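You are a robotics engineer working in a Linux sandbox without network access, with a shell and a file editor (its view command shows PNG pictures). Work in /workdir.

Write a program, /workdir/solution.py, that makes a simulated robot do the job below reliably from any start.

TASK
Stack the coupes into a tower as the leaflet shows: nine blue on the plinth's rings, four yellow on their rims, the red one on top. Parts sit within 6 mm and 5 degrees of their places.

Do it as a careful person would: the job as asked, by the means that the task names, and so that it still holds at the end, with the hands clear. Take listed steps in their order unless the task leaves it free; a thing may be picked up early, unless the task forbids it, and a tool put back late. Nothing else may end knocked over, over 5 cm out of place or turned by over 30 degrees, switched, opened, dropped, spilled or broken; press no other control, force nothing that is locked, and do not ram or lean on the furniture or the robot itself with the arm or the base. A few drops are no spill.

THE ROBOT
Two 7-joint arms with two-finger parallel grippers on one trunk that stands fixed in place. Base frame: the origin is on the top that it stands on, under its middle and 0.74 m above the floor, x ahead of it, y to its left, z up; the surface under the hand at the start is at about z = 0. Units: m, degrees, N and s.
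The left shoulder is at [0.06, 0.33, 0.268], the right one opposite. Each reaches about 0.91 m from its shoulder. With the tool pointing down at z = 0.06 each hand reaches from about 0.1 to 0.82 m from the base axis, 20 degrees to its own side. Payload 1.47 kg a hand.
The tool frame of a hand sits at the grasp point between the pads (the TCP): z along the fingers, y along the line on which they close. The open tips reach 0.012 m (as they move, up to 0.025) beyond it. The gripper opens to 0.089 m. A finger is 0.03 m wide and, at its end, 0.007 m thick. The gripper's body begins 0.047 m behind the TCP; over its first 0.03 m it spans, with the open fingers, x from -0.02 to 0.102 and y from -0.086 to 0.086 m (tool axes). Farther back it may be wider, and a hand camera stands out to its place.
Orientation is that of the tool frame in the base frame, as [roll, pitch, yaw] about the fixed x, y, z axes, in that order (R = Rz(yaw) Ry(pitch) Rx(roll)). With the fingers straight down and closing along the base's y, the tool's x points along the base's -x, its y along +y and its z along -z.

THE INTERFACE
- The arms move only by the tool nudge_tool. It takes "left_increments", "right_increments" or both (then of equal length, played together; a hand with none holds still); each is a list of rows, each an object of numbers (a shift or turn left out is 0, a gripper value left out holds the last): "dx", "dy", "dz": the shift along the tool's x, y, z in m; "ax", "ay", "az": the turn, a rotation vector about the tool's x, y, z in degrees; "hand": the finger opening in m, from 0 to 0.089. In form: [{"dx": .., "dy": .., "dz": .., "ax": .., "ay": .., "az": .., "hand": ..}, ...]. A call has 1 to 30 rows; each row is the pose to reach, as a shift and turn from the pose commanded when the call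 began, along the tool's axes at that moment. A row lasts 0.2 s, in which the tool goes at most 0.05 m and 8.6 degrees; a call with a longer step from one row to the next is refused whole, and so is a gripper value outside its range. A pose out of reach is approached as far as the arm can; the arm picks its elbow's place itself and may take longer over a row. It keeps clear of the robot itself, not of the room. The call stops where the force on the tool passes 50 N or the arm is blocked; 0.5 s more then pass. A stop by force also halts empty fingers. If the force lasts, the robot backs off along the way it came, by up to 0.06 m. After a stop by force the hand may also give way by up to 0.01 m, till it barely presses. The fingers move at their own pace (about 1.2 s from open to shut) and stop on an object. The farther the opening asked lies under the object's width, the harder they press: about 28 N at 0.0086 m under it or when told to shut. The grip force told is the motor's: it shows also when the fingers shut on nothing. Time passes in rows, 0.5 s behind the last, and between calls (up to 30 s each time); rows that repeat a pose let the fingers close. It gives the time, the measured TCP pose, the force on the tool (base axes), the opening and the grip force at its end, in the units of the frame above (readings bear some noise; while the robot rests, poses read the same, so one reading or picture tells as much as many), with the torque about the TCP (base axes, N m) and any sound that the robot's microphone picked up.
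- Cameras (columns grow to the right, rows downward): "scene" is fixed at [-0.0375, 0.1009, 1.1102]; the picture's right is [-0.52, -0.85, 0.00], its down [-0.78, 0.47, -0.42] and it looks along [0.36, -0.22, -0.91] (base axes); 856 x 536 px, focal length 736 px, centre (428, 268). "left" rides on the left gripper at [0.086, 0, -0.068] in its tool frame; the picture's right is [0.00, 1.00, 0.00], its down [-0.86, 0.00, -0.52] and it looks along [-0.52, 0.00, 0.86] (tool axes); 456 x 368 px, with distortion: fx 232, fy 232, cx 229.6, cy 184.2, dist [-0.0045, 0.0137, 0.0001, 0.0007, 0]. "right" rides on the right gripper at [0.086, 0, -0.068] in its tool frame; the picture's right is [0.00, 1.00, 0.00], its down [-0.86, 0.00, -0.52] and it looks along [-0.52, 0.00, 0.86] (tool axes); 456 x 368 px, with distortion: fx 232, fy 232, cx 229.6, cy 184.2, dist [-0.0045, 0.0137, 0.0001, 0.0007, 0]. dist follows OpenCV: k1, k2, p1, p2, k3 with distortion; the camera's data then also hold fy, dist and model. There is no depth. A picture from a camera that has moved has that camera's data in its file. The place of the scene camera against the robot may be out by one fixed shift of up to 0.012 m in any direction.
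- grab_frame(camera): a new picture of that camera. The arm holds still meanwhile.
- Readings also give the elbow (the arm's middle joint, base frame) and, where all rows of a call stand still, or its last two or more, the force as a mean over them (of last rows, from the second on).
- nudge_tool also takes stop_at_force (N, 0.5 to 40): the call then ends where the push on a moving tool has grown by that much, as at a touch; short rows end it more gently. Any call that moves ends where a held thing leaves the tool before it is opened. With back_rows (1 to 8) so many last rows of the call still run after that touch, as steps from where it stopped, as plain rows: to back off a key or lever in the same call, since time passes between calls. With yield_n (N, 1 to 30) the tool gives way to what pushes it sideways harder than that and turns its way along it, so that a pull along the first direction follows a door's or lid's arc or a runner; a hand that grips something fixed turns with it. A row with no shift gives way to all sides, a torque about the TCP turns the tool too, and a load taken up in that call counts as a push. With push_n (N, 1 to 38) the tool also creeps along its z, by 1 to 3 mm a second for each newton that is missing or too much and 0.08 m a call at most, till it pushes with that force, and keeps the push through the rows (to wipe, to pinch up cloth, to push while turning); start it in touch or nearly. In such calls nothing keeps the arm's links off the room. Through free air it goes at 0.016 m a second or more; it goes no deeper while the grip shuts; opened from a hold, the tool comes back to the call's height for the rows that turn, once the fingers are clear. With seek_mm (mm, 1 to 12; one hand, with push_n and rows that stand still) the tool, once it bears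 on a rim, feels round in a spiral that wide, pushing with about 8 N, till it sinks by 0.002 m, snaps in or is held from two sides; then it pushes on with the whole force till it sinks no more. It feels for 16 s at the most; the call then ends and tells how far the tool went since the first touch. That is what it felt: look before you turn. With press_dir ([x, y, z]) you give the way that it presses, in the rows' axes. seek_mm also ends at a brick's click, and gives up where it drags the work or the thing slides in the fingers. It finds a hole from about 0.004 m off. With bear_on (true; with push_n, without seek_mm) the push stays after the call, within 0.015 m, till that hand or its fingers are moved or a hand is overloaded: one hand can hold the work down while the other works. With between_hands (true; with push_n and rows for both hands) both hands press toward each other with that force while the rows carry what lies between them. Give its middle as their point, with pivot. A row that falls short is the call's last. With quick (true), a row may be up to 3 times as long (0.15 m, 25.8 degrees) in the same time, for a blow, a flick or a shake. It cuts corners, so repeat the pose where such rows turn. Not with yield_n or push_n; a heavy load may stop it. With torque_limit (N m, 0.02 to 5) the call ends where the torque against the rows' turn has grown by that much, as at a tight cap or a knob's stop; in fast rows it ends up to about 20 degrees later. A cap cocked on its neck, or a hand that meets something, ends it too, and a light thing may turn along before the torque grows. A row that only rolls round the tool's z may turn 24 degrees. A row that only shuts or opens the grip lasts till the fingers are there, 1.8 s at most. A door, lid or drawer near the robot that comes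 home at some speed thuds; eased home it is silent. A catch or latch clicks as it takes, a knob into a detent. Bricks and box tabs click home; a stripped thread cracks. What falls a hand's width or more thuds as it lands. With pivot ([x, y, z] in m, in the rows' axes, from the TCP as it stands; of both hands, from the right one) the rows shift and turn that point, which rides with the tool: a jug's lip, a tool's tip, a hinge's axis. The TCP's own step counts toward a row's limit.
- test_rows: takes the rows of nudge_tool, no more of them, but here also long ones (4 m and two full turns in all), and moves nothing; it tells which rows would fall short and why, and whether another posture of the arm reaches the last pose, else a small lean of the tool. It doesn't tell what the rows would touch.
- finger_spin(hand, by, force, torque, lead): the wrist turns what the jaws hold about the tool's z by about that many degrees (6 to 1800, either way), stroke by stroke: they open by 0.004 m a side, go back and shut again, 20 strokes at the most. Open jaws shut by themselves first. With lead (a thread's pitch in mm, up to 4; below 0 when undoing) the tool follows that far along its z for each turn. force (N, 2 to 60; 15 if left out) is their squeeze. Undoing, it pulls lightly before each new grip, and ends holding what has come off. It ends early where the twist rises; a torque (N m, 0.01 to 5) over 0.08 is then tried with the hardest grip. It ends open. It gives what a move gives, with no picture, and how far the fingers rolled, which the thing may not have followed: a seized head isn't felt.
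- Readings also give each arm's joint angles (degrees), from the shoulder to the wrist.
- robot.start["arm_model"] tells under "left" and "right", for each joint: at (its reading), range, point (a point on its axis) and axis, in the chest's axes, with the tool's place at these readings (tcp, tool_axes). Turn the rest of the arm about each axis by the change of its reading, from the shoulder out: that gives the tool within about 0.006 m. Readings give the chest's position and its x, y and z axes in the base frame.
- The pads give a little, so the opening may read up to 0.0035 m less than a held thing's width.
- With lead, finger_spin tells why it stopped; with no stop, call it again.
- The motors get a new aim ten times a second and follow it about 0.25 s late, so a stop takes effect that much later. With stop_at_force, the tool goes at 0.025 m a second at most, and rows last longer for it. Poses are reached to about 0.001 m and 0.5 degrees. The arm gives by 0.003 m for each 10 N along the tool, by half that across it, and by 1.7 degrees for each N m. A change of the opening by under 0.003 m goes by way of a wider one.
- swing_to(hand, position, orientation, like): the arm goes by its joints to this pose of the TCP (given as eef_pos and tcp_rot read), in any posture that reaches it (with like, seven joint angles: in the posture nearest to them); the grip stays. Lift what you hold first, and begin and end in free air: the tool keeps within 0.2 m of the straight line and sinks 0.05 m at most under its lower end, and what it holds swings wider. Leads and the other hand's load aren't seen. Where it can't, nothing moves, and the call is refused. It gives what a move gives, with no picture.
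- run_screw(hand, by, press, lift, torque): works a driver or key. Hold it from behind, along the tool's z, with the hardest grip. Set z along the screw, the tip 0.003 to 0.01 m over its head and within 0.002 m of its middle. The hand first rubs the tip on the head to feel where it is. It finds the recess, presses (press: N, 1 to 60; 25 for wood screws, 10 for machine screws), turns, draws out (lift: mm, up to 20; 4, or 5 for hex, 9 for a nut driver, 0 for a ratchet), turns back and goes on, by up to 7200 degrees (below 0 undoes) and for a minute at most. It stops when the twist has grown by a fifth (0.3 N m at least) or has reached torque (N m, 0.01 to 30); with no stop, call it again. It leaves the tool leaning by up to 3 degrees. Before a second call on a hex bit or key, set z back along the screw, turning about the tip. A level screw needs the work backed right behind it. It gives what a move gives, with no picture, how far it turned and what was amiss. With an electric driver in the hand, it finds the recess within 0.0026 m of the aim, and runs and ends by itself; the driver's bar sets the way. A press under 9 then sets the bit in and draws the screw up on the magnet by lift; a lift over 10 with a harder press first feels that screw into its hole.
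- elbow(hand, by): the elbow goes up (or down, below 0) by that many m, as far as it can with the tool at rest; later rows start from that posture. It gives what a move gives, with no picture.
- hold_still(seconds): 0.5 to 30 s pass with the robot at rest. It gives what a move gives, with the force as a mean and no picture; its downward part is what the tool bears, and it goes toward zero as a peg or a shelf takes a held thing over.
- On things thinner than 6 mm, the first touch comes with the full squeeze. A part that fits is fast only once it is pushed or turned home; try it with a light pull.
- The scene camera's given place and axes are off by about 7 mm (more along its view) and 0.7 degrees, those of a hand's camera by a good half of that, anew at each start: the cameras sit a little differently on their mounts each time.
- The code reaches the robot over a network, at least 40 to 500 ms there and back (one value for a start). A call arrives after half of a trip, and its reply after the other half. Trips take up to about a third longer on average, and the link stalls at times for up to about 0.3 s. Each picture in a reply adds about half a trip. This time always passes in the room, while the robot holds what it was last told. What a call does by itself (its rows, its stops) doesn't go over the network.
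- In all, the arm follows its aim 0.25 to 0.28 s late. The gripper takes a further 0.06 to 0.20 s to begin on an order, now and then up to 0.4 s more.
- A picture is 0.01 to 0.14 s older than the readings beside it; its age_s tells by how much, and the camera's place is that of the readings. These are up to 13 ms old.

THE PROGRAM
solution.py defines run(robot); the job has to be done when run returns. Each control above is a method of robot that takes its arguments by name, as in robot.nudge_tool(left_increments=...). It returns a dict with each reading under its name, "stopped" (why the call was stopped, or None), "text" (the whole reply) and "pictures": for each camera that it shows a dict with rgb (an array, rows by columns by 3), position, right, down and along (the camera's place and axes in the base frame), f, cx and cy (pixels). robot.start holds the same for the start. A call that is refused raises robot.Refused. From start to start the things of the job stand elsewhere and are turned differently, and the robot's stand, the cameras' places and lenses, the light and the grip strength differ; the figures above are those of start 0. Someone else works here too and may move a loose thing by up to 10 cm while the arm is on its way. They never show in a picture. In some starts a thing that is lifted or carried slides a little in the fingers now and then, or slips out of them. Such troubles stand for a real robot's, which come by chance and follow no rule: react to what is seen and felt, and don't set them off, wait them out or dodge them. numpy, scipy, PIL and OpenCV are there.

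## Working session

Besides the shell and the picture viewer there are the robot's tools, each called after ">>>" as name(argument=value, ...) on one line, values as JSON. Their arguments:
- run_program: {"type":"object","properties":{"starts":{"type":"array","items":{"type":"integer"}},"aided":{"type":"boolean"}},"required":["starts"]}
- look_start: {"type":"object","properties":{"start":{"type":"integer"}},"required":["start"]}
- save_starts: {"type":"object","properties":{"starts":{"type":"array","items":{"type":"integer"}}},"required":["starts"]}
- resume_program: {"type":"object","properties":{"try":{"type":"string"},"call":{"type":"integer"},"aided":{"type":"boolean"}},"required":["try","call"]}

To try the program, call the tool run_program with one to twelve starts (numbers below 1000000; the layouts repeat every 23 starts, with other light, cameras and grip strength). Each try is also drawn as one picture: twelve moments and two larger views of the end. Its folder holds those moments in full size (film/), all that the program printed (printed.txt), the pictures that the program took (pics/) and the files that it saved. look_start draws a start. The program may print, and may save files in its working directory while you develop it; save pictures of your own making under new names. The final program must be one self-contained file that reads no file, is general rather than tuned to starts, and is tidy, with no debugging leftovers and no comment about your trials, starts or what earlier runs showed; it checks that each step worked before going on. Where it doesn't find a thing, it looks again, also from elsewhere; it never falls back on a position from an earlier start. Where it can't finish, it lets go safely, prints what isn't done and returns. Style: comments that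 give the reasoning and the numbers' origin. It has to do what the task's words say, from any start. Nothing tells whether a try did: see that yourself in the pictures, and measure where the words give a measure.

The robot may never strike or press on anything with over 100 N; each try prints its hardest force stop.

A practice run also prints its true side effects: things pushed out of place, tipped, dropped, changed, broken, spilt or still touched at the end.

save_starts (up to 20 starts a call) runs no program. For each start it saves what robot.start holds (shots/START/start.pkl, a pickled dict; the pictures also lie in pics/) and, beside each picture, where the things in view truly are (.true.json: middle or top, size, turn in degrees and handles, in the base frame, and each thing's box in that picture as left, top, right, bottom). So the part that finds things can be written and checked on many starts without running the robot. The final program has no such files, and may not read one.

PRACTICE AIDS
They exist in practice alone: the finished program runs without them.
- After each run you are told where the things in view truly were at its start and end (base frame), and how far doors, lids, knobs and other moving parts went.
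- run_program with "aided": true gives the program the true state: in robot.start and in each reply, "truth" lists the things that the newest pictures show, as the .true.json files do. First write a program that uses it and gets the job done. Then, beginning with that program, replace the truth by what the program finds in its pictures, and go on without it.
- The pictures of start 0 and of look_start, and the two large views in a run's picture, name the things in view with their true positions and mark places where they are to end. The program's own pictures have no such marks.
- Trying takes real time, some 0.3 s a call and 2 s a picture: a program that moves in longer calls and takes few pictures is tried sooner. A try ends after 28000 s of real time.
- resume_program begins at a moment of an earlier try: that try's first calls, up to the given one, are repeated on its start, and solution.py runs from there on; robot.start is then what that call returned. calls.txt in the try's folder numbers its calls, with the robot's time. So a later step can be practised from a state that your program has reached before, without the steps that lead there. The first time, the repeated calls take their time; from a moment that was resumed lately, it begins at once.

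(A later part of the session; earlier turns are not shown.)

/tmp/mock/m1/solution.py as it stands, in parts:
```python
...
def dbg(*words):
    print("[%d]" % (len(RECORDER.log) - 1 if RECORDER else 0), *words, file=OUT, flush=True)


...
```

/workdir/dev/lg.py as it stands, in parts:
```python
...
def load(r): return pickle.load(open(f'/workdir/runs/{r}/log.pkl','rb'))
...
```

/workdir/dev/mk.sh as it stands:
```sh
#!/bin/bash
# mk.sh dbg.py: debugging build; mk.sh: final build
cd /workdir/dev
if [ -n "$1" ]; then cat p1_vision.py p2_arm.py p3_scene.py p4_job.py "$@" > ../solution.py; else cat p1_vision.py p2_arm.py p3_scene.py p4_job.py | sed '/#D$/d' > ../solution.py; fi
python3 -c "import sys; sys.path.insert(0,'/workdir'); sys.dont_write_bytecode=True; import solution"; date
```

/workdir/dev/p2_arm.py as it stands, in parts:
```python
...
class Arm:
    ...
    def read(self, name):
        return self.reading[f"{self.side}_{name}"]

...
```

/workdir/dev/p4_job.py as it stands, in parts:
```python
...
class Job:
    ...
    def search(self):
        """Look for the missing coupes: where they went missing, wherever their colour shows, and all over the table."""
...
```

>>> run_program(starts=[236,237,238,239,240,241,242,243,244,245,246,247])

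```text
start 236: the program ran to its end; ended at 1380 s after 734 calls; force stops 0; side effects: none; picture: runs/036_start236/film.png
truly, at the start (base frame, m): slate plinth middle [0.225, 0.137, 0.006], turned 3.0 degrees; blue coupe middle [0.356, 0.444, 0.039], turned -153.0 degrees; blue coupe middle [0.427, -0.286, 0.039], turned 89.0 degrees; blue coupe middle [0.368, -0.142, 0.039], turned 0.0 degrees; blue coupe middle [0.401, 0.567, 0.039], turned 43.0 degrees; blue coupe middle [0.343, -0.047, 0.039], turned -164.0 degrees; blue coupe middle [0.348, 0.355, 0.039], turned -6.0 degrees; blue coupe middle [0.234, -0.083, 0.039], turned 161.0 degrees; blue coupe middle [0.19, 0.326, 0.039], turned 146.0 degrees; blue coupe middle [0.117, -0.129, 0.039], turned 53.0 degrees; yellow coupe middle [0.236, 0.471, 0.039], turned 129.0 degrees; yellow coupe middle [0.137, -0.231, 0.039], turned -44.0 degrees; yellow coupe middle [0.455, 0.401, 0.039], turned -96.0 degrees; yellow coupe middle [0.446, 0.139, 0.039], turned 24.0 degrees; red coupe middle [0.444, -0.011, 0.039], turned 26.0 degrees; leaflet middle [0.609, 0.1, 0.133], turned -90.0 degrees
truly, at the end (base frame, m): slate plinth middle [0.225, 0.137, 0.006], turned 3.0 degrees; blue coupe middle [0.165, 0.073, 0.051], turned 129.0 degrees; blue coupe middle [0.285, 0.141, 0.051], turned 160.0 degrees; blue coupe middle [0.283, 0.201, 0.051], turned 46.0 degrees; blue coupe middle [0.225, 0.137, 0.051], turned -49.0 degrees; blue coupe middle [0.22, 0.199, 0.051], turned -131.0 degrees; blue coupe middle [0.164, 0.135, 0.051], turned -9.0 degrees; blue coupe middle [0.159, 0.196, 0.051], turned 154.0 degrees; blue coupe middle [0.289, 0.079, 0.051], turned 89.0 degrees; blue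 coupe middle [0.228, 0.076, 0.051], turned 49.0 degrees; yellow coupe middle [0.196, 0.106, 0.129], turned 28.0 degrees; yellow coupe middle [0.256, 0.108, 0.129], turned -171.0 degrees; yellow coupe middle [0.255, 0.17, 0.129], turned -128.0 degrees; yellow coupe middle [0.195, 0.166, 0.129], turned -7.0 degrees; red coupe middle [0.224, 0.138, 0.207], turned 19.0 degrees
Trouble: the blue coupe slipped out.
Trouble: the blue coupe can't be got as planned.
Trouble: the blue coupe slipped out.
Trouble: the right arm would fall short.
Trouble: the yellow coupe slipped out.
Trouble: the yellow coupe slipped out.
The tower stands.

start 237: the program ran to its end; ended at 593 s after 355 calls; force stops 0; side effects: none; picture: runs/036_start237/film.png
truly, at the start (base frame, m): slate plinth middle [0.296, 0.007, 0.006], turned -92.0 degrees; blue coupe middle [0.467, 0.113, 0.039], turned -104.0 degrees; blue coupe middle [0.08, -0.139, 0.039], turned -11.0 degrees; blue coupe middle [0.277, -0.42, 0.039], turned -30.0 degrees; blue coupe middle [0.244, 0.392, 0.039], turned -115.0 degrees; blue coupe middle [0.228, -0.223, 0.039], turned -81.0 degrees; blue coupe middle [0.415, 0.39, 0.039], turned -2.0 degrees; blue coupe middle [0.478, -0.445, 0.039], turned -165.0 degrees; blue coupe middle [0.12, 0.071, 0.039], turned -137.0 degrees; blue coupe middle [0.302, -0.321, 0.039], turned -11.0 degrees; yellow coupe middle [0.27, 0.297, 0.039], turned 179.0 degrees; yellow coupe middle [0.35, -0.174, 0.039], turned -169.0 degrees; yellow coupe middle [0.399, 0.232, 0.039], turned 43.0 degrees; yellow coupe middle [0.38, -0.27, 0.039], turned -176.0 degrees; red coupe middle [0.511, 0.331, 0.039], turned 36.0 degrees; leaflet middle [0.624, -0.004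, 0.133], turned -90.0 degrees
truly, at the end (base frame, m): slate plinth middle [0.296, 0.007, 0.006], turned -92.0 degrees; blue coupe middle [0.295, 0.006, 0.051], turned -123.0 degrees; blue coupe middle [0.232, -0.055, 0.051], turned -52.0 degrees; blue coupe middle [0.234, 0.07, 0.051], turned 51.0 degrees; blue coupe middle [0.298, 0.068, 0.051], turned 165.0 degrees; blue coupe middle [0.359, 0.067, 0.051], turned -55.0 degrees; blue coupe middle [0.357, 0.005, 0.051], turned -59.0 degrees; blue coupe middle [0.293, -0.056, 0.051], turned -92.0 degrees; blue coupe middle [0.356, -0.058, 0.051], turned -92.0 degrees; blue coupe middle [0.232, 0.008, 0.051], turned 45.0 degrees; yellow coupe middle [0.326, -0.025, 0.129], turned 126.0 degrees; yellow coupe middle [0.266, 0.037, 0.129], turned -154.0 degrees; yellow coupe middle [0.264, -0.022, 0.129], turned -3.0 degrees; yellow coupe middle [0.327, 0.036, 0.129], turned -128.0 degrees; red coupe middle [0.297, 0.007, 0.207], turned 80.0 degrees
The tower stands.

start 238: the program ran to its end; ended at 633 s after 399 calls; force stops 0; side effects: none; picture: runs/036_start238/film.png
truly, at the start (base frame, m): slate plinth middle [0.224, -0.134, 0.006], turned -83.0 degrees; blue coupe middle [0.096, 0.036, 0.039], turned -95.0 degrees; blue coupe middle [0.397, -0.552, 0.039], turned -36.0 degrees; blue coupe middle [0.343, -0.399, 0.039], turned 48.0 degrees; blue coupe middle [0.391, 0.141, 0.039], turned 127.0 degrees; blue coupe middle [0.346, -0.304, 0.039], turned -2.0 degrees; blue coupe middle [0.152, 0.237, 0.039], turned -138.0 degrees; blue coupe middle [0.302, -0.581, 0.039], turned -22.0 degrees; blue coupe middle [0.236, 0.093, 0.039], turned 24.0 degrees; blue coupe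 middle [0.172, -0.478, 0.039], turned 54.0 degrees; yellow coupe middle [0.259, 0.243, 0.039], turned -63.0 degrees; yellow coupe middle [0.394, -0.052, 0.039], turned -155.0 degrees; yellow coupe middle [0.433, -0.432, 0.039], turned -179.0 degrees; red coupe middle [0.392, -0.163, 0.039], turned 18.0 degrees; leaflet middle [0.569, -0.173, 0.133], turned -88.0 degrees
truly, at the end (base frame, m): slate plinth middle [0.224, -0.134, 0.006], turned -83.0 degrees; blue coupe middle [0.169, -0.205, 0.051], turned -64.0 degrees; blue coupe middle [0.215, -0.074, 0.051], turned 49.0 degrees; blue coupe middle [0.153, -0.08, 0.051], turned 113.0 degrees; blue coupe middle [0.161, -0.144, 0.051], turned 89.0 degrees; blue coupe middle [0.284, -0.128, 0.051], turned 44.0 degrees; blue coupe middle [0.222, -0.136, 0.051], turned -160.0 degrees; blue coupe middle [0.276, -0.066, 0.051], turned 77.0 degrees; blue coupe middle [0.229, -0.198, 0.051], turned 9.0 degrees; blue coupe middle [0.291, -0.19, 0.051], turned 129.0 degrees; yellow coupe middle [0.259, -0.161, 0.129], turned 12.0 degrees; yellow coupe middle [0.25, -0.099, 0.129], turned 28.0 degrees; yellow coupe middle [0.196, -0.168, 0.129], turned -157.0 degrees; yellow coupe middle [0.188, -0.107, 0.129], turned -112.0 degrees; red coupe middle [0.223, -0.134, 0.207], turned 43.0 degrees
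Trouble: it found no way there; nothing moved.
The tower stands.

start 239: the program ran to its end; ended at 592 s after 374 calls; force stops 0; side effects: none; picture: runs/036_start239/film.png
truly, at the start (base frame, m): slate plinth middle [0.295, 0.0, 0.006], turned -90.0 degrees; blue coupe middle [0.228, 0.168, 0.039], turned -94.0 degrees; blue coupe middle [0.46, -0.031, 0.039], turned -175.0 degrees; blue coupe middle [0.369, -0.393, 0.039], turned 92.0 degrees; blue coupe middle [0.239, 0.257, 0.039], turned 128.0 degrees; blue coupe middle [0.491, -0.327, 0.039], turned 135.0 degrees; blue coupe middle [0.286, 0.43, 0.039], turned -150.0 degrees; blue coupe middle [0.157, -0.423, 0.039], turned -26.0 degrees; blue coupe middle [0.426, 0.194, 0.039], turned -73.0 degrees; blue coupe middle [0.209, -0.297, 0.039], turned 64.0 degrees; yellow coupe middle [0.106, 0.214, 0.039], turned -147.0 degrees; yellow coupe middle [0.347, -0.23, 0.039], turned -21.0 degrees; yellow coupe middle [0.317, 0.162, 0.039], turned 35.0 degrees; yellow coupe middle [0.137, -0.043, 0.039], turned 81.0 degrees; red coupe middle [0.396, 0.338, 0.039], turned 82.0 degrees; leaflet middle [0.614, -0.005, 0.133], turned -89.0 degrees
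truly, at the end (base frame, m): slate plinth middle [0.295, 0.0, 0.006], turned -90.0 degrees; blue coupe middle [0.356, -0.064, 0.051], turned -5.0 degrees; blue coupe middle [0.231, -0.062, 0.051], turned -167.0 degrees; blue coupe middle [0.232, 0.062, 0.051], turned 164.0 degrees; blue coupe middle [0.356, 0.062, 0.051], turned 100.0 degrees; blue coupe middle [0.231, -0.001, 0.051], turned -166.0 degrees; blue coupe middle [0.356, -0.001, 0.051], turned 141.0 degrees; blue coupe middle [0.293, -0.063, 0.051], turned 77.0 degrees; blue coupe middle [0.295, -0.001, 0.051], turned -113.0 degrees; blue coupe middle [0.294, 0.06, 0.051], turned 95.0 degrees; yellow coupe middle [0.326, 0.03, 0.129], turned -77.0 degrees; yellow coupe middle [0.263, 0.031, 0.129], turned 20.0 degrees; yellow coupe middle [0.326, -0.032, 0.129], turned 24.0 degrees; yellow coupe middle [0.262, -0.031, 0.129], turned 96.0 degrees; red coupe middle [0.295, -0.001, 0.207], turned 20.0 degrees
The tower stands.

start 240: the program ran to its end; ended at 654 s after 426 calls; force stops 0; side effects: none; picture: runs/036_start240/film.png
truly, at the start (base frame, m): slate plinth middle [0.345, -0.013, 0.006], turned 92.0 degrees; blue coupe middle [0.331, 0.332, 0.039], turned 4.0 degrees; blue coupe middle [0.044, -0.127, 0.039], turned -15.0 degrees; blue coupe middle [0.378, -0.484, 0.039], turned 157.0 degrees; blue coupe middle [0.369, 0.236, 0.039], turned 132.0 degrees; blue coupe middle [0.384, -0.211, 0.039], turned 14.0 degrees; blue coupe middle [0.215, 0.153, 0.039], turned 60.0 degrees; blue coupe middle [0.277, -0.206, 0.039], turned -76.0 degrees; blue coupe middle [0.522, 0.248, 0.039], turned 92.0 degrees; blue coupe middle [0.198, -0.363, 0.039], turned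 150.0 degrees; yellow coupe middle [0.414, 0.147, 0.039], turned 163.0 degrees; yellow coupe middle [0.147, 0.0, 0.039], turned -109.0 degrees; yellow coupe middle [0.485, 0.334, 0.039], turned 61.0 degrees; yellow coupe middle [0.454, -0.381, 0.039], turned -173.0 degrees; red coupe middle [0.23, 0.247, 0.039], turned -180.0 degrees; leaflet middle [0.623, -0.08, 0.133], turned -91.0 degrees
truly, at the end (base frame, m): slate plinth middle [0.345, -0.013, 0.006], turned 92.0 degrees; blue coupe middle [0.347, -0.073, 0.051], turned -39.0 degrees; blue coupe middle [0.403, 0.052, 0.051], turned -62.0 degrees; blue coupe middle [0.282, -0.015, 0.051], turned -66.0 degrees; blue coupe middle [0.286, -0.076, 0.051], turned 1.0 degrees; blue coupe middle [0.28, 0.047, 0.051], turned 26.0 degrees; blue coupe middle [0.345, -0.011, 0.051], turned 65.0 degrees; blue coupe middle [0.342, 0.051, 0.051], turned -43.0 degrees; blue coupe middle [0.407, -0.009, 0.051], turned 60.0 degrees; blue coupe middle [0.41, -0.072, 0.051], turned 142.0 degrees; yellow coupe middle [0.314, 0.017, 0.129], turned 72.0 degrees; yellow coupe middle [0.315, -0.045, 0.129], turned -92.0 degrees; yellow coupe middle [0.375, 0.019, 0.129], turned 17.0 degrees; yellow coupe middle [0.377, -0.042, 0.129], turned -140.0 degrees; red coupe middle [0.345, -0.013, 0.207], turned 153.0 degrees
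Trouble: the blue coupe slipped out.
Trouble: the blue coupe slipped out.
Trouble: the yellow coupe is not where it was seen.
The tower stands.

start 241: the program ran to its end; ended at 712 s after 400 calls; force stops 0; side effects: none; picture: runs/036_start241/film.png
truly, at the start (base frame, m): slate plinth middle [0.296, -0.149, 0.006], turned -87.0 degrees; blue coupe middle [0.293, 0.077, 0.039], turned 93.0 degrees; blue coupe middle [0.386, -0.59, 0.039], turned -116.0 degrees; blue coupe middle [0.147, 0.103, 0.039], turned 25.0 degrees; blue coupe middle [0.301, -0.422, 0.039], turned -95.0 degrees; blue coupe middle [0.284, 0.216, 0.039], turned 88.0 degrees; blue coupe middle [0.276, -0.543, 0.039], turned -167.0 degrees; blue coupe middle [0.534, 0.215, 0.039], turned 36.0 degrees; blue coupe middle [0.187, -0.402, 0.039], turned -145.0 degrees; yellow coupe middle [0.415, 0.163, 0.039], turned 44.0 degrees; yellow coupe middle [0.309, -0.319, 0.039], turned -134.0 degrees; yellow coupe middle [0.455, 0.044, 0.039], turned -102.0 degrees; yellow coupe middle [0.405, -0.439, 0.039], turned 138.0 degrees; red coupe middle [0.459, -0.144, 0.039], turned 115.0 degrees; leaflet middle [0.609, -0.15, 0.133], turned -90.0 degrees
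truly, at the end (base frame, m): slate plinth middle [0.296, -0.149, 0.006], turned -87.0 degrees; blue coupe middle [0.296, -0.149, 0.051], turned 80.0 degrees; blue coupe middle [0.36, -0.208, 0.051], turned 71.0 degrees; blue coupe middle [0.234, -0.152, 0.051], turned -30.0 degrees; blue coupe middle [0.356, -0.146, 0.051], turned 53.0 degrees; blue coupe middle [0.232, -0.09, 0.051], turned -87.0 degrees; blue coupe middle [0.237, -0.214, 0.051], turned 57.0 degrees; blue coupe middle [0.294, -0.086, 0.051], turned -75.0 degrees; blue coupe middle [0.299, -0.21, 0.051], turned -23.0 degrees; blue coupe middle [0.355, -0.084, 0.051], turned -98.0 degrees; yellow coupe middle [0.328, -0.179, 0.129], turned 27.0 degrees; yellow coupe middle [0.264, -0.121, 0.129], turned 136.0 degrees; yellow coupe middle [0.267, -0.182, 0.129], turned -113.0 degrees; yellow coupe middle [0.325, -0.116, 0.129], turned -156.0 degrees; red coupe middle [0.296, -0.15, 0.207], turned 33.0 degrees
Trouble: the fingers did not close on the coupe.
The tower stands.

start 242: the program ran to its end; ended at 645 s after 395 calls; force stops 0; side effects: none; picture: runs/036_start242/film.png
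truly, at the start (base frame, m): slate plinth middle [0.295, -0.2, 0.006], turned -90.0 degrees; blue coupe middle [0.268, 0.039, 0.039], turned -10.0 degrees; blue coupe middle [0.103, -0.477, 0.039], turned -141.0 degrees; blue coupe middle [0.216, -0.387, 0.039], turned 29.0 degrees; blue coupe middle [0.527, 0.091, 0.039], turned 4.0 degrees; blue coupe middle [0.398, -0.355, 0.039], turned 82.0 degrees; blue coupe middle [0.314, 0.164, 0.039], turned 114.0 degrees; blue coupe middle [0.312, -0.472, 0.039], turned -98.0 degrees; blue coupe middle [0.184, 0.16, 0.039], turned 105.0 degrees; blue coupe middle [0.407, -0.482, 0.039], turned 73.0 degrees; yellow coupe middle [0.159, -0.022, 0.039], turned 25.0 degrees; yellow coupe middle [0.46, -0.126, 0.039], turned 179.0 degrees; yellow coupe middle [0.429, 0.136, 0.039], turned -172.0 degrees; yellow coupe middle [0.467, -0.25, 0.039], turned -4.0 degrees; red coupe middle [0.377, -0.02, 0.039], turned 90.0 degrees; leaflet middle [0.619, -0.19, 0.133], turned -92.0 degrees
truly, at the end (base frame, m): slate plinth middle [0.295, -0.2, 0.006], turned -90.0 degrees; blue coupe middle [0.355, -0.198, 0.051], turned -41.0 degrees; blue coupe middle [0.293, -0.198, 0.051], turned -39.0 degrees; blue coupe middle [0.232, -0.199, 0.051], turned 64.0 degrees; blue coupe middle [0.292, -0.261, 0.051], turned -44.0 degrees; blue coupe middle [0.233, -0.137, 0.051], turned 132.0 degrees; blue coupe middle [0.233, -0.261, 0.051], turned 102.0 degrees; blue coupe middle [0.293, -0.137, 0.051], turned -24.0 degrees; blue coupe middle [0.356, -0.262, 0.051], turned 14.0 degrees; blue coupe middle [0.356, -0.137, 0.051], turned 126.0 degrees; yellow coupe middle [0.262, -0.23, 0.129], turned -18.0 degrees; yellow coupe middle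 [0.324, -0.168, 0.129], turned -178.0 degrees; yellow coupe middle [0.325, -0.232, 0.129], turned 170.0 degrees; yellow coupe middle [0.263, -0.168, 0.129], turned 0.0 degrees; red coupe middle [0.294, -0.2, 0.207], turned 30.0 degrees
The tower stands.

start 243: the program ran to its end; ended at 646 s after 409 calls; force stops 0; side effects: none; picture: runs/036_start243/film.png
truly, at the start (base frame, m): slate plinth middle [0.233, -0.078, 0.006], turned -177.0 degrees; blue coupe middle [0.012, 0.109, 0.039], turned -91.0 degrees; blue coupe middle [0.257, -0.281, 0.039], turned 53.0 degrees; blue coupe middle [0.031, -0.151, 0.039], turned 8.0 degrees; blue coupe middle [0.329, 0.419, 0.039], turned -174.0 degrees; blue coupe middle [0.156, 0.153, 0.039], turned 108.0 degrees; blue coupe middle [0.295, -0.499, 0.039], turned 83.0 degrees; blue coupe middle [0.243, 0.211, 0.039], turned 79.0 degrees; blue coupe middle [0.373, -0.44, 0.039], turned -84.0 degrees; yellow coupe middle [0.419, 0.278, 0.039], turned -164.0 degrees; yellow coupe middle [0.357, -0.29, 0.039], turned 50.0 degrees; yellow coupe middle [0.394, 0.123, 0.039], turned -22.0 degrees; yellow coupe middle [0.491, -0.301, 0.039], turned -22.0 degrees; red coupe middle [0.253, 0.123, 0.039], turned -3.0 degrees; leaflet middle [0.554, -0.016, 0.133], turned -93.0 degrees
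truly, at the end (base frame, m): slate plinth middle [0.233, -0.078, 0.006], turned -177.0 degrees; blue coupe middle [0.291, -0.015, 0.051], turned -179.0 degrees; blue coupe middle [0.294, -0.076, 0.051], turned 67.0 degrees; blue coupe middle [0.172, -0.141, 0.051], turned 4.0 degrees; blue coupe middle [0.233, -0.079, 0.051], turned 111.0 degrees; blue coupe middle [0.169, -0.081, 0.051], turned 98.0 degrees; blue coupe middle [0.228, -0.017, 0.051], turned 107.0 degrees; blue coupe middle [0.234, -0.14, 0.051], turned 160.0 degrees; blue coupe middle [0.295, -0.138, 0.051], turned 159.0 degrees; blue coupe middle [0.167, -0.019, 0.051], turned -2.0 degrees; yellow coupe middle [0.262, -0.047, 0.129], turned 147.0 degrees; yellow coupe middle [0.201, -0.111, 0.129], turned 90.0 degrees; yellow coupe middle [0.266, -0.107, 0.129], turned 42.0 degrees; yellow coupe middle [0.199, -0.049, 0.129], turned 124.0 degrees; red coupe middle [0.233, -0.079, 0.207], turned 92.0 degrees
Trouble: the blue coupe can't be got as planned.
The tower stands.

start 244: the program ran to its end; ended at 734 s after 485 calls; force stops 0; side effects: none; picture: runs/036_start244/film.png
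truly, at the start (base frame, m): slate plinth middle [0.338, -0.103, 0.006], turned -77.0 degrees; blue coupe middle [0.322, 0.073, 0.039], turned -178.0 degrees; blue coupe middle [0.168, -0.293, 0.039], turned 166.0 degrees; blue coupe middle [0.334, 0.336, 0.039], turned 162.0 degrees; blue coupe middle [0.334, -0.469, 0.039], turned 165.0 degrees; blue coupe middle [0.13, 0.112, 0.039], turned 139.0 degrees; blue coupe middle [0.507, -0.38, 0.039], turned -111.0 degrees; blue coupe middle [0.433, 0.104, 0.039], turned 104.0 degrees; blue coupe middle [0.316, -0.345, 0.039], turned 9.0 degrees; yellow coupe middle [0.42, 0.276, 0.039], turned 95.0 degrees; yellow coupe middle [0.088, -0.139, 0.039], turned -37.0 degrees; yellow coupe middle [0.22, 0.164, 0.039], turned 171.0 degrees; yellow coupe middle [0.44, -0.538, 0.039], turned -74.0 degrees; red coupe middle [0.164, 0.266, 0.039], turned 44.0 degrees; leaflet middle [0.619, -0.087, 0.133], turned -89.0 degrees
truly, at the end (base frame, m): slate plinth middle [0.338, -0.103, 0.006], turned -77.0 degrees; blue coupe middle [0.398, -0.087, 0.051], turned -176.0 degrees; blue coupe middle [0.264, -0.056, 0.051], turned 116.0 degrees; blue coupe middle [0.339, -0.102, 0.051], turned 5.0 degrees; blue coupe middle [0.413, -0.148, 0.051], turned 113.0 degrees; blue coupe middle [0.278, -0.116, 0.051], turned -125.0 degrees; blue coupe middle [0.353, -0.162, 0.051], turned -180.0 degrees; blue coupe middle [0.384, -0.027, 0.051], turned -61.0 degrees; blue coupe middle [0.292, -0.177, 0.051], turned 162.0 degrees; blue coupe middle [0.324, -0.042, 0.051], turned 55.0 degrees; yellow coupe middle [0.362, -0.065, 0.129], turned 43.0 degrees; yellow coupe middle [0.376, -0.126, 0.129], turned -102.0 degrees; yellow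 coupe middle [0.316, -0.14, 0.129], turned -170.0 degrees; yellow coupe middle [0.302, -0.079, 0.129], turned -2.0 degrees; red coupe middle [0.339, -0.103, 0.207], turned 43.0 degrees
Trouble: the blue coupe slipped out.
The tower stands.

start 245: the program ran to its end; ended at 699 s after 473 calls; force stops 0; side effects: none; picture: runs/036_start245/film.png
truly, at the start (base frame, m): slate plinth middle [0.294, -0.018, 0.006], turned -90.0 degrees; blue coupe middle [0.446, 0.195, 0.039], turned 55.0 degrees; blue coupe middle [0.034, -0.123, 0.039], turned 176.0 degrees; blue coupe middle [0.33, -0.375, 0.039], turned -77.0 degrees; blue coupe middle [0.212, 0.339, 0.039], turned -96.0 degrees; blue coupe middle [0.341, -0.281, 0.039], turned 147.0 degrees; blue coupe middle [0.221, 0.196, 0.039], turned -22.0 degrees; blue coupe middle [0.149, -0.258, 0.039], turned -66.0 degrees; blue coupe middle [0.461, 0.078, 0.039], turned 27.0 degrees; blue coupe middle [0.446, -0.426, 0.039], turned 180.0 degrees; yellow coupe middle [0.316, 0.244, 0.039], turned 105.0 degrees; yellow coupe middle [0.247, -0.195, 0.039], turned 121.0 degrees; yellow coupe middle [0.212, 0.444, 0.039], turned -159.0 degrees; yellow coupe middle [0.481, -0.166, 0.039], turned 173.0 degrees; red coupe middle [0.139, 0.025, 0.039], turned -165.0 degrees; leaflet middle [0.625, 0.058, 0.133], turned -90.0 degrees
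truly, at the end (base frame, m): slate plinth middle [0.294, -0.018, 0.006], turned -90.0 degrees; blue coupe middle [0.293, -0.079, 0.051], turned 10.0 degrees; blue coupe middle [0.292, 0.045, 0.051], turned 170.0 degrees; blue coupe middle [0.229, -0.018, 0.051], turned -29.0 degrees; blue coupe middle [0.354, -0.078, 0.051], turned -146.0 degrees; blue coupe middle [0.353, 0.045, 0.051], turned 119.0 degrees; blue coupe middle [0.232, -0.081, 0.051], turned -58.0 degrees; blue coupe middle [0.228, 0.044, 0.051], turned -150.0 degrees; blue coupe middle [0.353, -0.017, 0.051], turned 30.0 degrees; blue coupe middle [0.29, -0.017, 0.051], turned -106.0 degrees; yellow coupe middle [0.263, -0.051, 0.129], turned 79.0 degrees; yellow coupe middle [0.262, 0.013, 0.129], turned 26.0 degrees; yellow coupe middle [0.325, -0.05, 0.129], turned 100.0 degrees; yellow coupe middle [0.324, 0.013, 0.129], turned -149.0 degrees; red coupe middle [0.294, -0.018, 0.207], turned 121.0 degrees
Trouble: the blue coupe slipped out.
Trouble: the blue coupe slipped out.
The tower stands.

start 246: the program ran to its end; ended at 923 s after 537 calls; force stops 0; side effects: none; picture: runs/036_start246/film.png
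truly, at the start (base frame, m): slate plinth middle [0.298, -0.021, 0.006], turned -1.0 degrees; blue coupe middle [0.084, 0.128, 0.039], turned 56.0 degrees; blue coupe middle [0.393, -0.513, 0.039], turned -111.0 degrees; blue coupe middle [0.458, -0.221, 0.039], turned -46.0 degrees; blue coupe middle [0.177, 0.17, 0.039], turned -30.0 degrees; blue coupe middle [0.374, -0.347, 0.039], turned -46.0 degrees; blue coupe middle [0.228, 0.322, 0.039], turned -104.0 degrees; blue coupe middle [0.203, -0.383, 0.039], turned -167.0 degrees; blue coupe middle [0.409, 0.16, 0.039], turned -42.0 degrees; blue coupe middle [0.088, -0.164, 0.039], turned 107.0 degrees; yellow coupe middle [0.28, 0.165, 0.039], turned -52.0 degrees; yellow coupe middle [0.194, -0.186, 0.039], turned -27.0 degrees; yellow coupe middle [0.358, 0.336, 0.039], turned -117.0 degrees; yellow coupe middle [0.295, -0.248, 0.039], turned -145.0 degrees; red coupe middle [0.526, 0.228, 0.039], turned 87.0 degrees; leaflet middle [0.614, -0.035, 0.133], turned -91.0 degrees
truly, at the end (base frame, m): slate plinth middle [0.298, -0.021, 0.006], turned -1.0 degrees; blue coupe middle [0.358, -0.024, 0.051], turned 148.0 degrees; blue coupe middle [0.358, -0.086, 0.051], turned -38.0 degrees; blue coupe middle [0.235, -0.02, 0.051], turned -2.0 degrees; blue coupe middle [0.297, 0.039, 0.051], turned -48.0 degrees; blue coupe middle [0.236, 0.041, 0.051], turned 82.0 degrees; blue coupe middle [0.36, 0.038, 0.051], turned -121.0 degrees; blue coupe middle [0.295, -0.084, 0.051], turned -132.0 degrees; blue coupe middle [0.299, -0.022, 0.051], turned 94.0 degrees; blue coupe middle [0.233, -0.083, 0.051], turned 86.0 degrees; yellow coupe middle [0.268, -0.052, 0.129], turned -82.0 degrees; yellow coupe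 middle [0.33, 0.01, 0.129], turned -12.0 degrees; yellow coupe middle [0.328, -0.053, 0.129], turned 179.0 degrees; yellow coupe middle [0.267, 0.009, 0.129], turned -121.0 degrees; red coupe middle [0.298, -0.022, 0.207], turned 8.0 degrees
Trouble: the blue coupe slipped out.
Trouble: the blue coupe slipped out.
The tower stands.

start 247: the program ran to its end; ended at 602 s after 373 calls; force stops 0; side effects: none; picture: runs/036_start247/film.png
truly, at the start (base frame, m): slate plinth middle [0.383, -0.004, 0.006], turned 90.0 degrees; blue coupe middle [0.204, 0.182, 0.039], turned 166.0 degrees; blue coupe middle [0.086, -0.23, 0.039], turned -54.0 degrees; blue coupe middle [0.139, -0.045, 0.039], turned 74.0 degrees; blue coupe middle [0.296, 0.213, 0.039], turned 57.0 degrees; blue coupe middle [0.445, -0.185, 0.039], turned -133.0 degrees; blue coupe middle [0.393, 0.241, 0.039], turned -109.0 degrees; blue coupe middle [0.328, -0.322, 0.039], turned -172.0 degrees; blue coupe middle [0.447, 0.349, 0.039], turned 155.0 degrees; blue coupe middle [0.35, -0.2, 0.039], turned 46.0 degrees; yellow coupe middle [0.113, 0.17, 0.039], turned -77.0 degrees; yellow coupe middle [0.423, -0.286, 0.039], turned -174.0 degrees; yellow coupe middle [0.308, 0.37, 0.039], turned 57.0 degrees; yellow coupe middle [0.224, -0.236, 0.039], turned 155.0 degrees; red coupe middle [0.143, 0.048, 0.039], turned 60.0 degrees; leaflet middle [0.615, 0.007, 0.133], turned -91.0 degrees
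truly, at the end (base frame, m): slate plinth middle [0.383, -0.004, 0.006], turned 90.0 degrees; blue coupe middle [0.444, -0.064, 0.051], turned 62.0 degrees; blue coupe middle [0.444, 0.06, 0.051], turned -130.0 degrees; blue coupe middle [0.319, -0.003, 0.051], turned 44.0 degrees; blue coupe middle [0.445, -0.004, 0.051], turned 39.0 degrees; blue coupe middle [0.32, 0.059, 0.051], turned -124.0 degrees; blue coupe middle [0.32, -0.065, 0.051], turned -139.0 degrees; blue coupe middle [0.381, -0.002, 0.051], turned -128.0 degrees; blue coupe middle [0.382, -0.065, 0.051], turned 92.0 degrees; blue coupe middle [0.382, 0.06, 0.051], turned 81.0 degrees; yellow coupe middle [0.414, 0.027, 0.129], turned -50.0 degrees; yellow coupe middle [0.351, 0.028, 0.129], turned -151.0 degrees; yellow coupe middle [0.351, -0.035, 0.129], turned 2.0 degrees; yellow coupe middle [0.413, -0.035, 0.129], turned -176.0 degrees; red coupe middle [0.382, -0.004, 0.207], turned 74.0 degrees
The tower stands.
```

```bash
cd /workdir/dev; ls ../runs/036_start245 ../runs/036_start245/film | head -30; cat > err.py <<'E'
import pickle,glob,re,sys,numpy as np
def rot(v,a):
    a=np.radians(a); return np.array(v)@np.array([[np.cos(a),np.sin(a)],[-np.sin(a),np.cos(a)]])
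rows=[]
for d in sorted(sum((glob.glob(f'/workdir/runs/{b}_start*') for b in sys.argv[1:]),[])):
    try: log=pickle.load(open(d+'/log.pkl','rb')); txt=open(d+'/dbg.txt').read()
    except Exception as e: continue
    m=re.search(r'plinth at \[\s*(\S+)\s+(\S+)\s+(\S+)',txt); P=np.array([float(x) for x in m.groups()])
    m=re.search(r'front \[\s*(-?1)\.\s+(-?1)\.',txt); f=np.array([float(x) for x in m.groups()])
    ahead=P[2]+np.degrees(np.arctan2(f[1],f[0]))
    TP=None
    for n,k,r in log:
        for t in r.get('truth') or []:
            if 'plinth' in t['name']: TP=t
    if TP is None: continue
    tp=np.array(TP['centre'][:2]); 
    print(d[-14:],'plinth err',((P[:2]-tp)*1000).round(1),'ahead',round(ahead),end=' | ')
    E=[]
    for m in re.finditer(r'\[(\d+)\] (\w+) at \[(\S+), (\S+)\]: off by \[\s*(\S+)\s+(\S+)\s+\S+\s*\] mm \S+ (\w+) \S+ \[\s*(\S+)\s+(\S+)\s+(\S+)\s*\]',txt):
        i=int(m[1]); off=np.array([float(m[5]),float(m[6])]); sole=np.array([float(m[8]),float(m[9]),float(m[10])])
        c=[np.array(t['centre']) for t in log[i][2].get('truth') or [] if 'coupe' in t['name']]
        if not c: continue
        c=min(c,key=lambda c:np.linalg.norm(c-sole-(0,0,0.039)))
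        if np.linalg.norm(c-sole-(0,0,0.039))>0.01: continue
        e=(c[:2]-sole[:2]+P[:2]-tp)*1000
        yaw=log[i][2].get(m[7]+'_tcp_rot',log[i-1][2].get(m[7]+'_tcp_rot'))[2]
        rows.append((m[2]=='blue',*e,*rot(e,-ahead),*rot(off,-ahead),*rot(e,-yaw),*rot(off,-yaw))); E.append(e)
    E=np.array(E); print(len(E),E.mean(0).round(1),np.linalg.norm(E,axis=1).max().round(1))
R=np.array(rows); np.set_printoptions(precision=2,suppress=True,linewidth=200)
print('cols: base xy | true ahead/side | measured ahead/side | true yaw-frame | measured yaw-frame')
for b in (1,0): X=R[R[:,0]==b][:,1:]; print(b,len(X),X.mean(0),X.std(0))
n=np.linalg.norm(R[:,1:3],axis=1); print(np.percentile(n,[50,90,99,100]))
E
python3 err.py 034 035 030 027
```

```text
../runs/036_start245:
calls.txt
film
film.png
pics
printed.txt
solution.py

../runs/036_start245/film:
00_0s.png
01_29s.png
02_65s.png
03_93s.png
04_124s.png
05_171s.png
06_220s.png
07_307s.png
08_370s.png
09_457s.png
10_629s.png
11_699s.png
s/027_start207 plinth err [ 0.  -0.7] ahead 43 | 8 [-0.5 -1.2] 2.2
s/027_start300 plinth err [-1.3  0.2] ahead 39 | 14 [-1.6 -0.2] 3.7
s/027_start309 plinth err [ 0.7 -0.4] ahead -42 | 14 [-0.2  0.8] 2.2
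s/027_start318 plinth err [ 0.4 -0.7] ahead 42 | 14 [-0.9 -0.2] 2.2
s/027_start338 plinth err [-0.9 -0.8] ahead 44 | 14 [-0.7 -0.8] 2.6
s/027_start342 plinth err [ 0.1 -0.5] ahead 31 | 14 [-0.7 -1.2] 2.8
s/027_start354 plinth err [0.5 0.1] ahead -45 | 14 [-0.1  1. ] 2.2
s/027_start361 plinth err [0.4 0.1] ahead 44 | 14 [-1.5 -0.7] 3.3
s/027_start371 plinth err [ 0.2 -0.7] ahead 58 | 14 [-0.3 -0.3] 1.6
s/027_start373 plinth err [0.1 0.2] ahead -34 | 14 [-0.4  0.2] 2.9
s/027_start382 plinth err [0.2 0.6] ahead -32 | 14 [-0.3  0.8] 2.3
s/027_start396 plinth err [ 0.6 -0.6] ahead -34 | 14 [-0.6  0.2] 2.8
s/030_start220 plinth err [-0.7 -0.3] ahead 48 | /workdir/dev/err.py:28: RuntimeWarning: Mean of empty slice.
  E=np.array(E); print(len(E),E.mean(0).round(1),np.linalg.norm(E,axis=1).max().round(1))
numpy/_core/_methods.py:144: RuntimeWarning: invalid value encountered in scalar divide
  ret = ret.dtype.type(ret / rcount)
Traceback (most recent call last):
  File "/workdir/dev/err.py", line 28, in <module>
    E=np.array(E); print(len(E),E.mean(0).round(1),np.linalg.norm(E,axis=1).max().round(1))
                                                   ~~~~~~~~~~~~~~^^^^^^^^^^
numpy.exceptions.AxisError: axis 1 is out of bounds for array of dimension 1
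```

```bash
cd /workdir/dev; sed -i 's/    E=np.array(E); print(len(E)/    E=np.array(E or [[0,0]]); print(len(E)/' err.py; python3 err.py 034 035 027 2>&1 | tail -24
```

```text
s/027_start382 plinth err [0.2 0.6] ahead -32 | 14 [-0.3  0.8] 2.3
s/027_start396 plinth err [ 0.6 -0.6] ahead -34 | 14 [-0.6  0.2] 2.8
/034_start1051 plinth err [ 0.5 -0.3] ahead 44 | 14 [-1.3 -0.4] 3.2
s/034_start207 plinth err [ 0.  -0.7] ahead 42 | 14 [-0.5 -1. ] 2.5
ns/034_start21 plinth err [-0.6 -0.5] ahead 45 | 14 [-0.2 -0.9] 3.3
s/034_start220 plinth err [-0.7 -0.3] ahead 48 | 14 [-1.2 -0.5] 3.1
s/034_start223 plinth err [0.1 0.5] ahead 44 | 14 [-1.5 -0.7] 2.9
s/034_start323 plinth err [-1.   0.9] ahead 39 | 14 [-1.2 -0.4] 3.1
s/035_start224 plinth err [-0.8 -0.4] ahead 45 | 14 [-0.2 -0.9] 3.2
s/035_start225 plinth err [-0.4  0.4] ahead 38 | 14 [-0.5 -1.3] 2.9
s/035_start226 plinth err [-0.7  0.7] ahead 41 | 14 [-0.6 -0.7] 2.2
s/035_start227 plinth err [-0.5  0.3] ahead 31 | 14 [-0.9 -1.4] 2.8
s/035_start228 plinth err [-0.2  0.5] ahead 45 | 14 [-1.1 -0.7] 2.9
s/035_start229 plinth err [0.  0.5] ahead 43 | 15 [-1.3 -0.3] 3.3
s/035_start230 plinth err [0.1 0. ] ahead 42 | 14 [-0.6 -0.3] 1.6
s/035_start231 plinth err [0.  0.4] ahead 40 | 14 [-0.9 -0.8] 3.0
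s/035_start232 plinth err [0.7 0.1] ahead -42 | 14 [-0.2  1.4] 3.2
s/035_start233 plinth err [-0.8 -0.1] ahead 57 | 14 [-0.6 -0.6] 1.9
s/035_start234 plinth err [-0.2 -0.1] ahead -39 | 14 [-1.   0.7] 3.1
s/035_start235 plinth err [ 0.1 -0.2] ahead -34 | 14 [-0.8  0. ] 2.5
cols: base xy | true ahead/side | measured ahead/side | true yaw-frame | measured yaw-frame
1 270 [-0.92 -0.4  -1.24  0.11 -0.93 -0.03 -1.24  0.12 -0.93 -0.02] [0.94 1.14 0.93 0.87 0.71 0.59 0.92 0.87 0.71 0.59]
0 145 [-0.46 -0.22 -0.59  0.1  -0.46 -0.05 -0.59  0.1  -0.45 -0.05] [0.93 0.92 0.88 0.91 0.78 0.77 0.89 0.91 0.78 0.78]
[1.41 2.55 3.23 3.73]
```

```bash
cd /workdir/runs; grep -n -i -B6 -A8 "refus\|no way" 036_start238/calls.txt | cut -c1-260 | head -50; head -5 036_start238/calls.txt | cut -c1-300
```

```text
1 3.9 s nudge_tool
2 5.4 s test_rows
3 10.4 s nudge_tool
4 11.9 s swing_to
5 13.6 s swing_to
```

View /workdir/runs/036_start236/film.png

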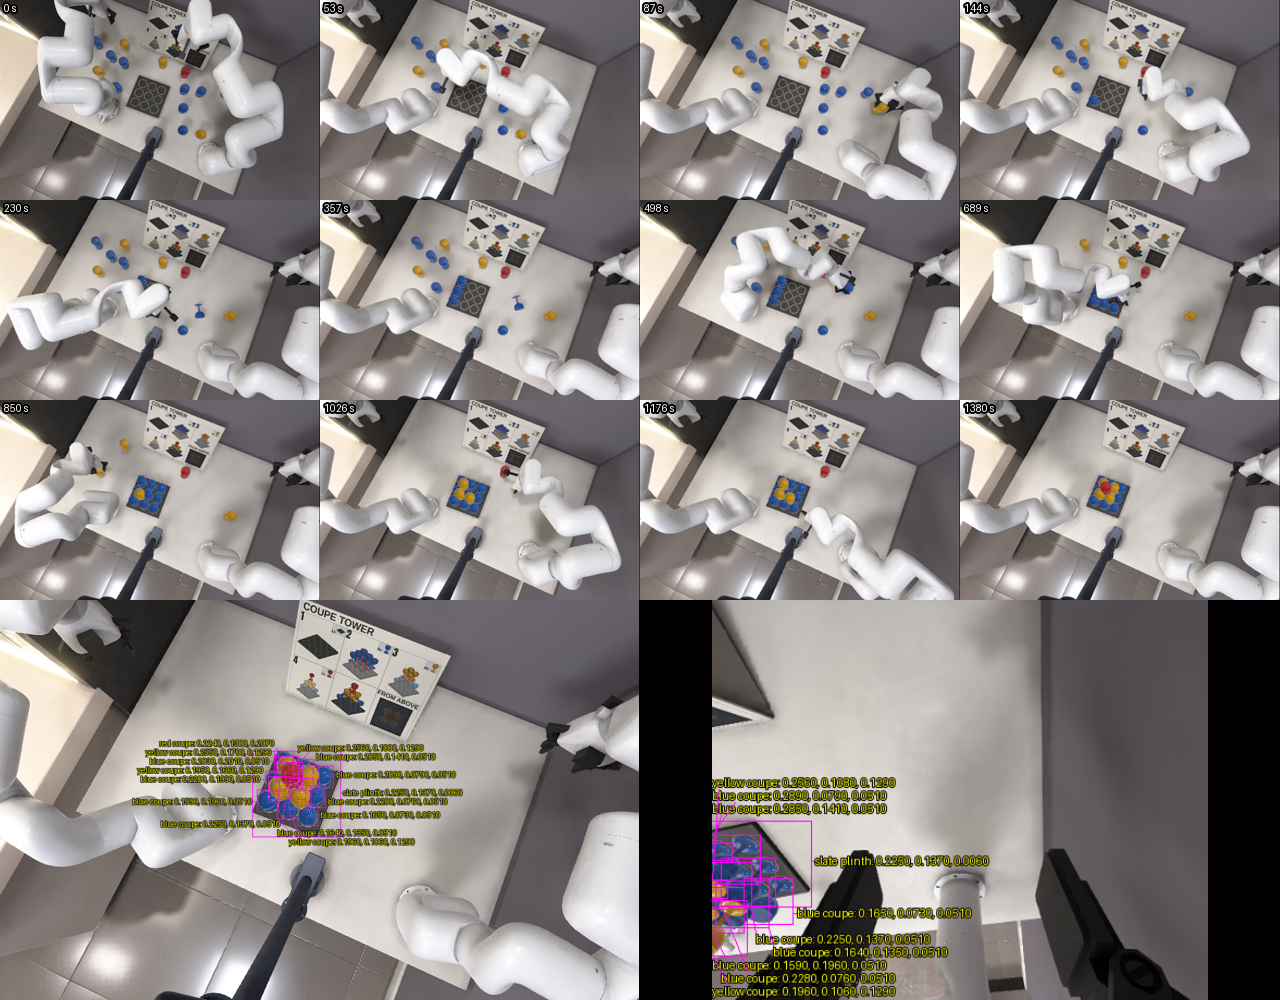

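```bash
cd /workdir/dev; ./mk.sh dbg.py
```

```text
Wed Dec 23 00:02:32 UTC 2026
```

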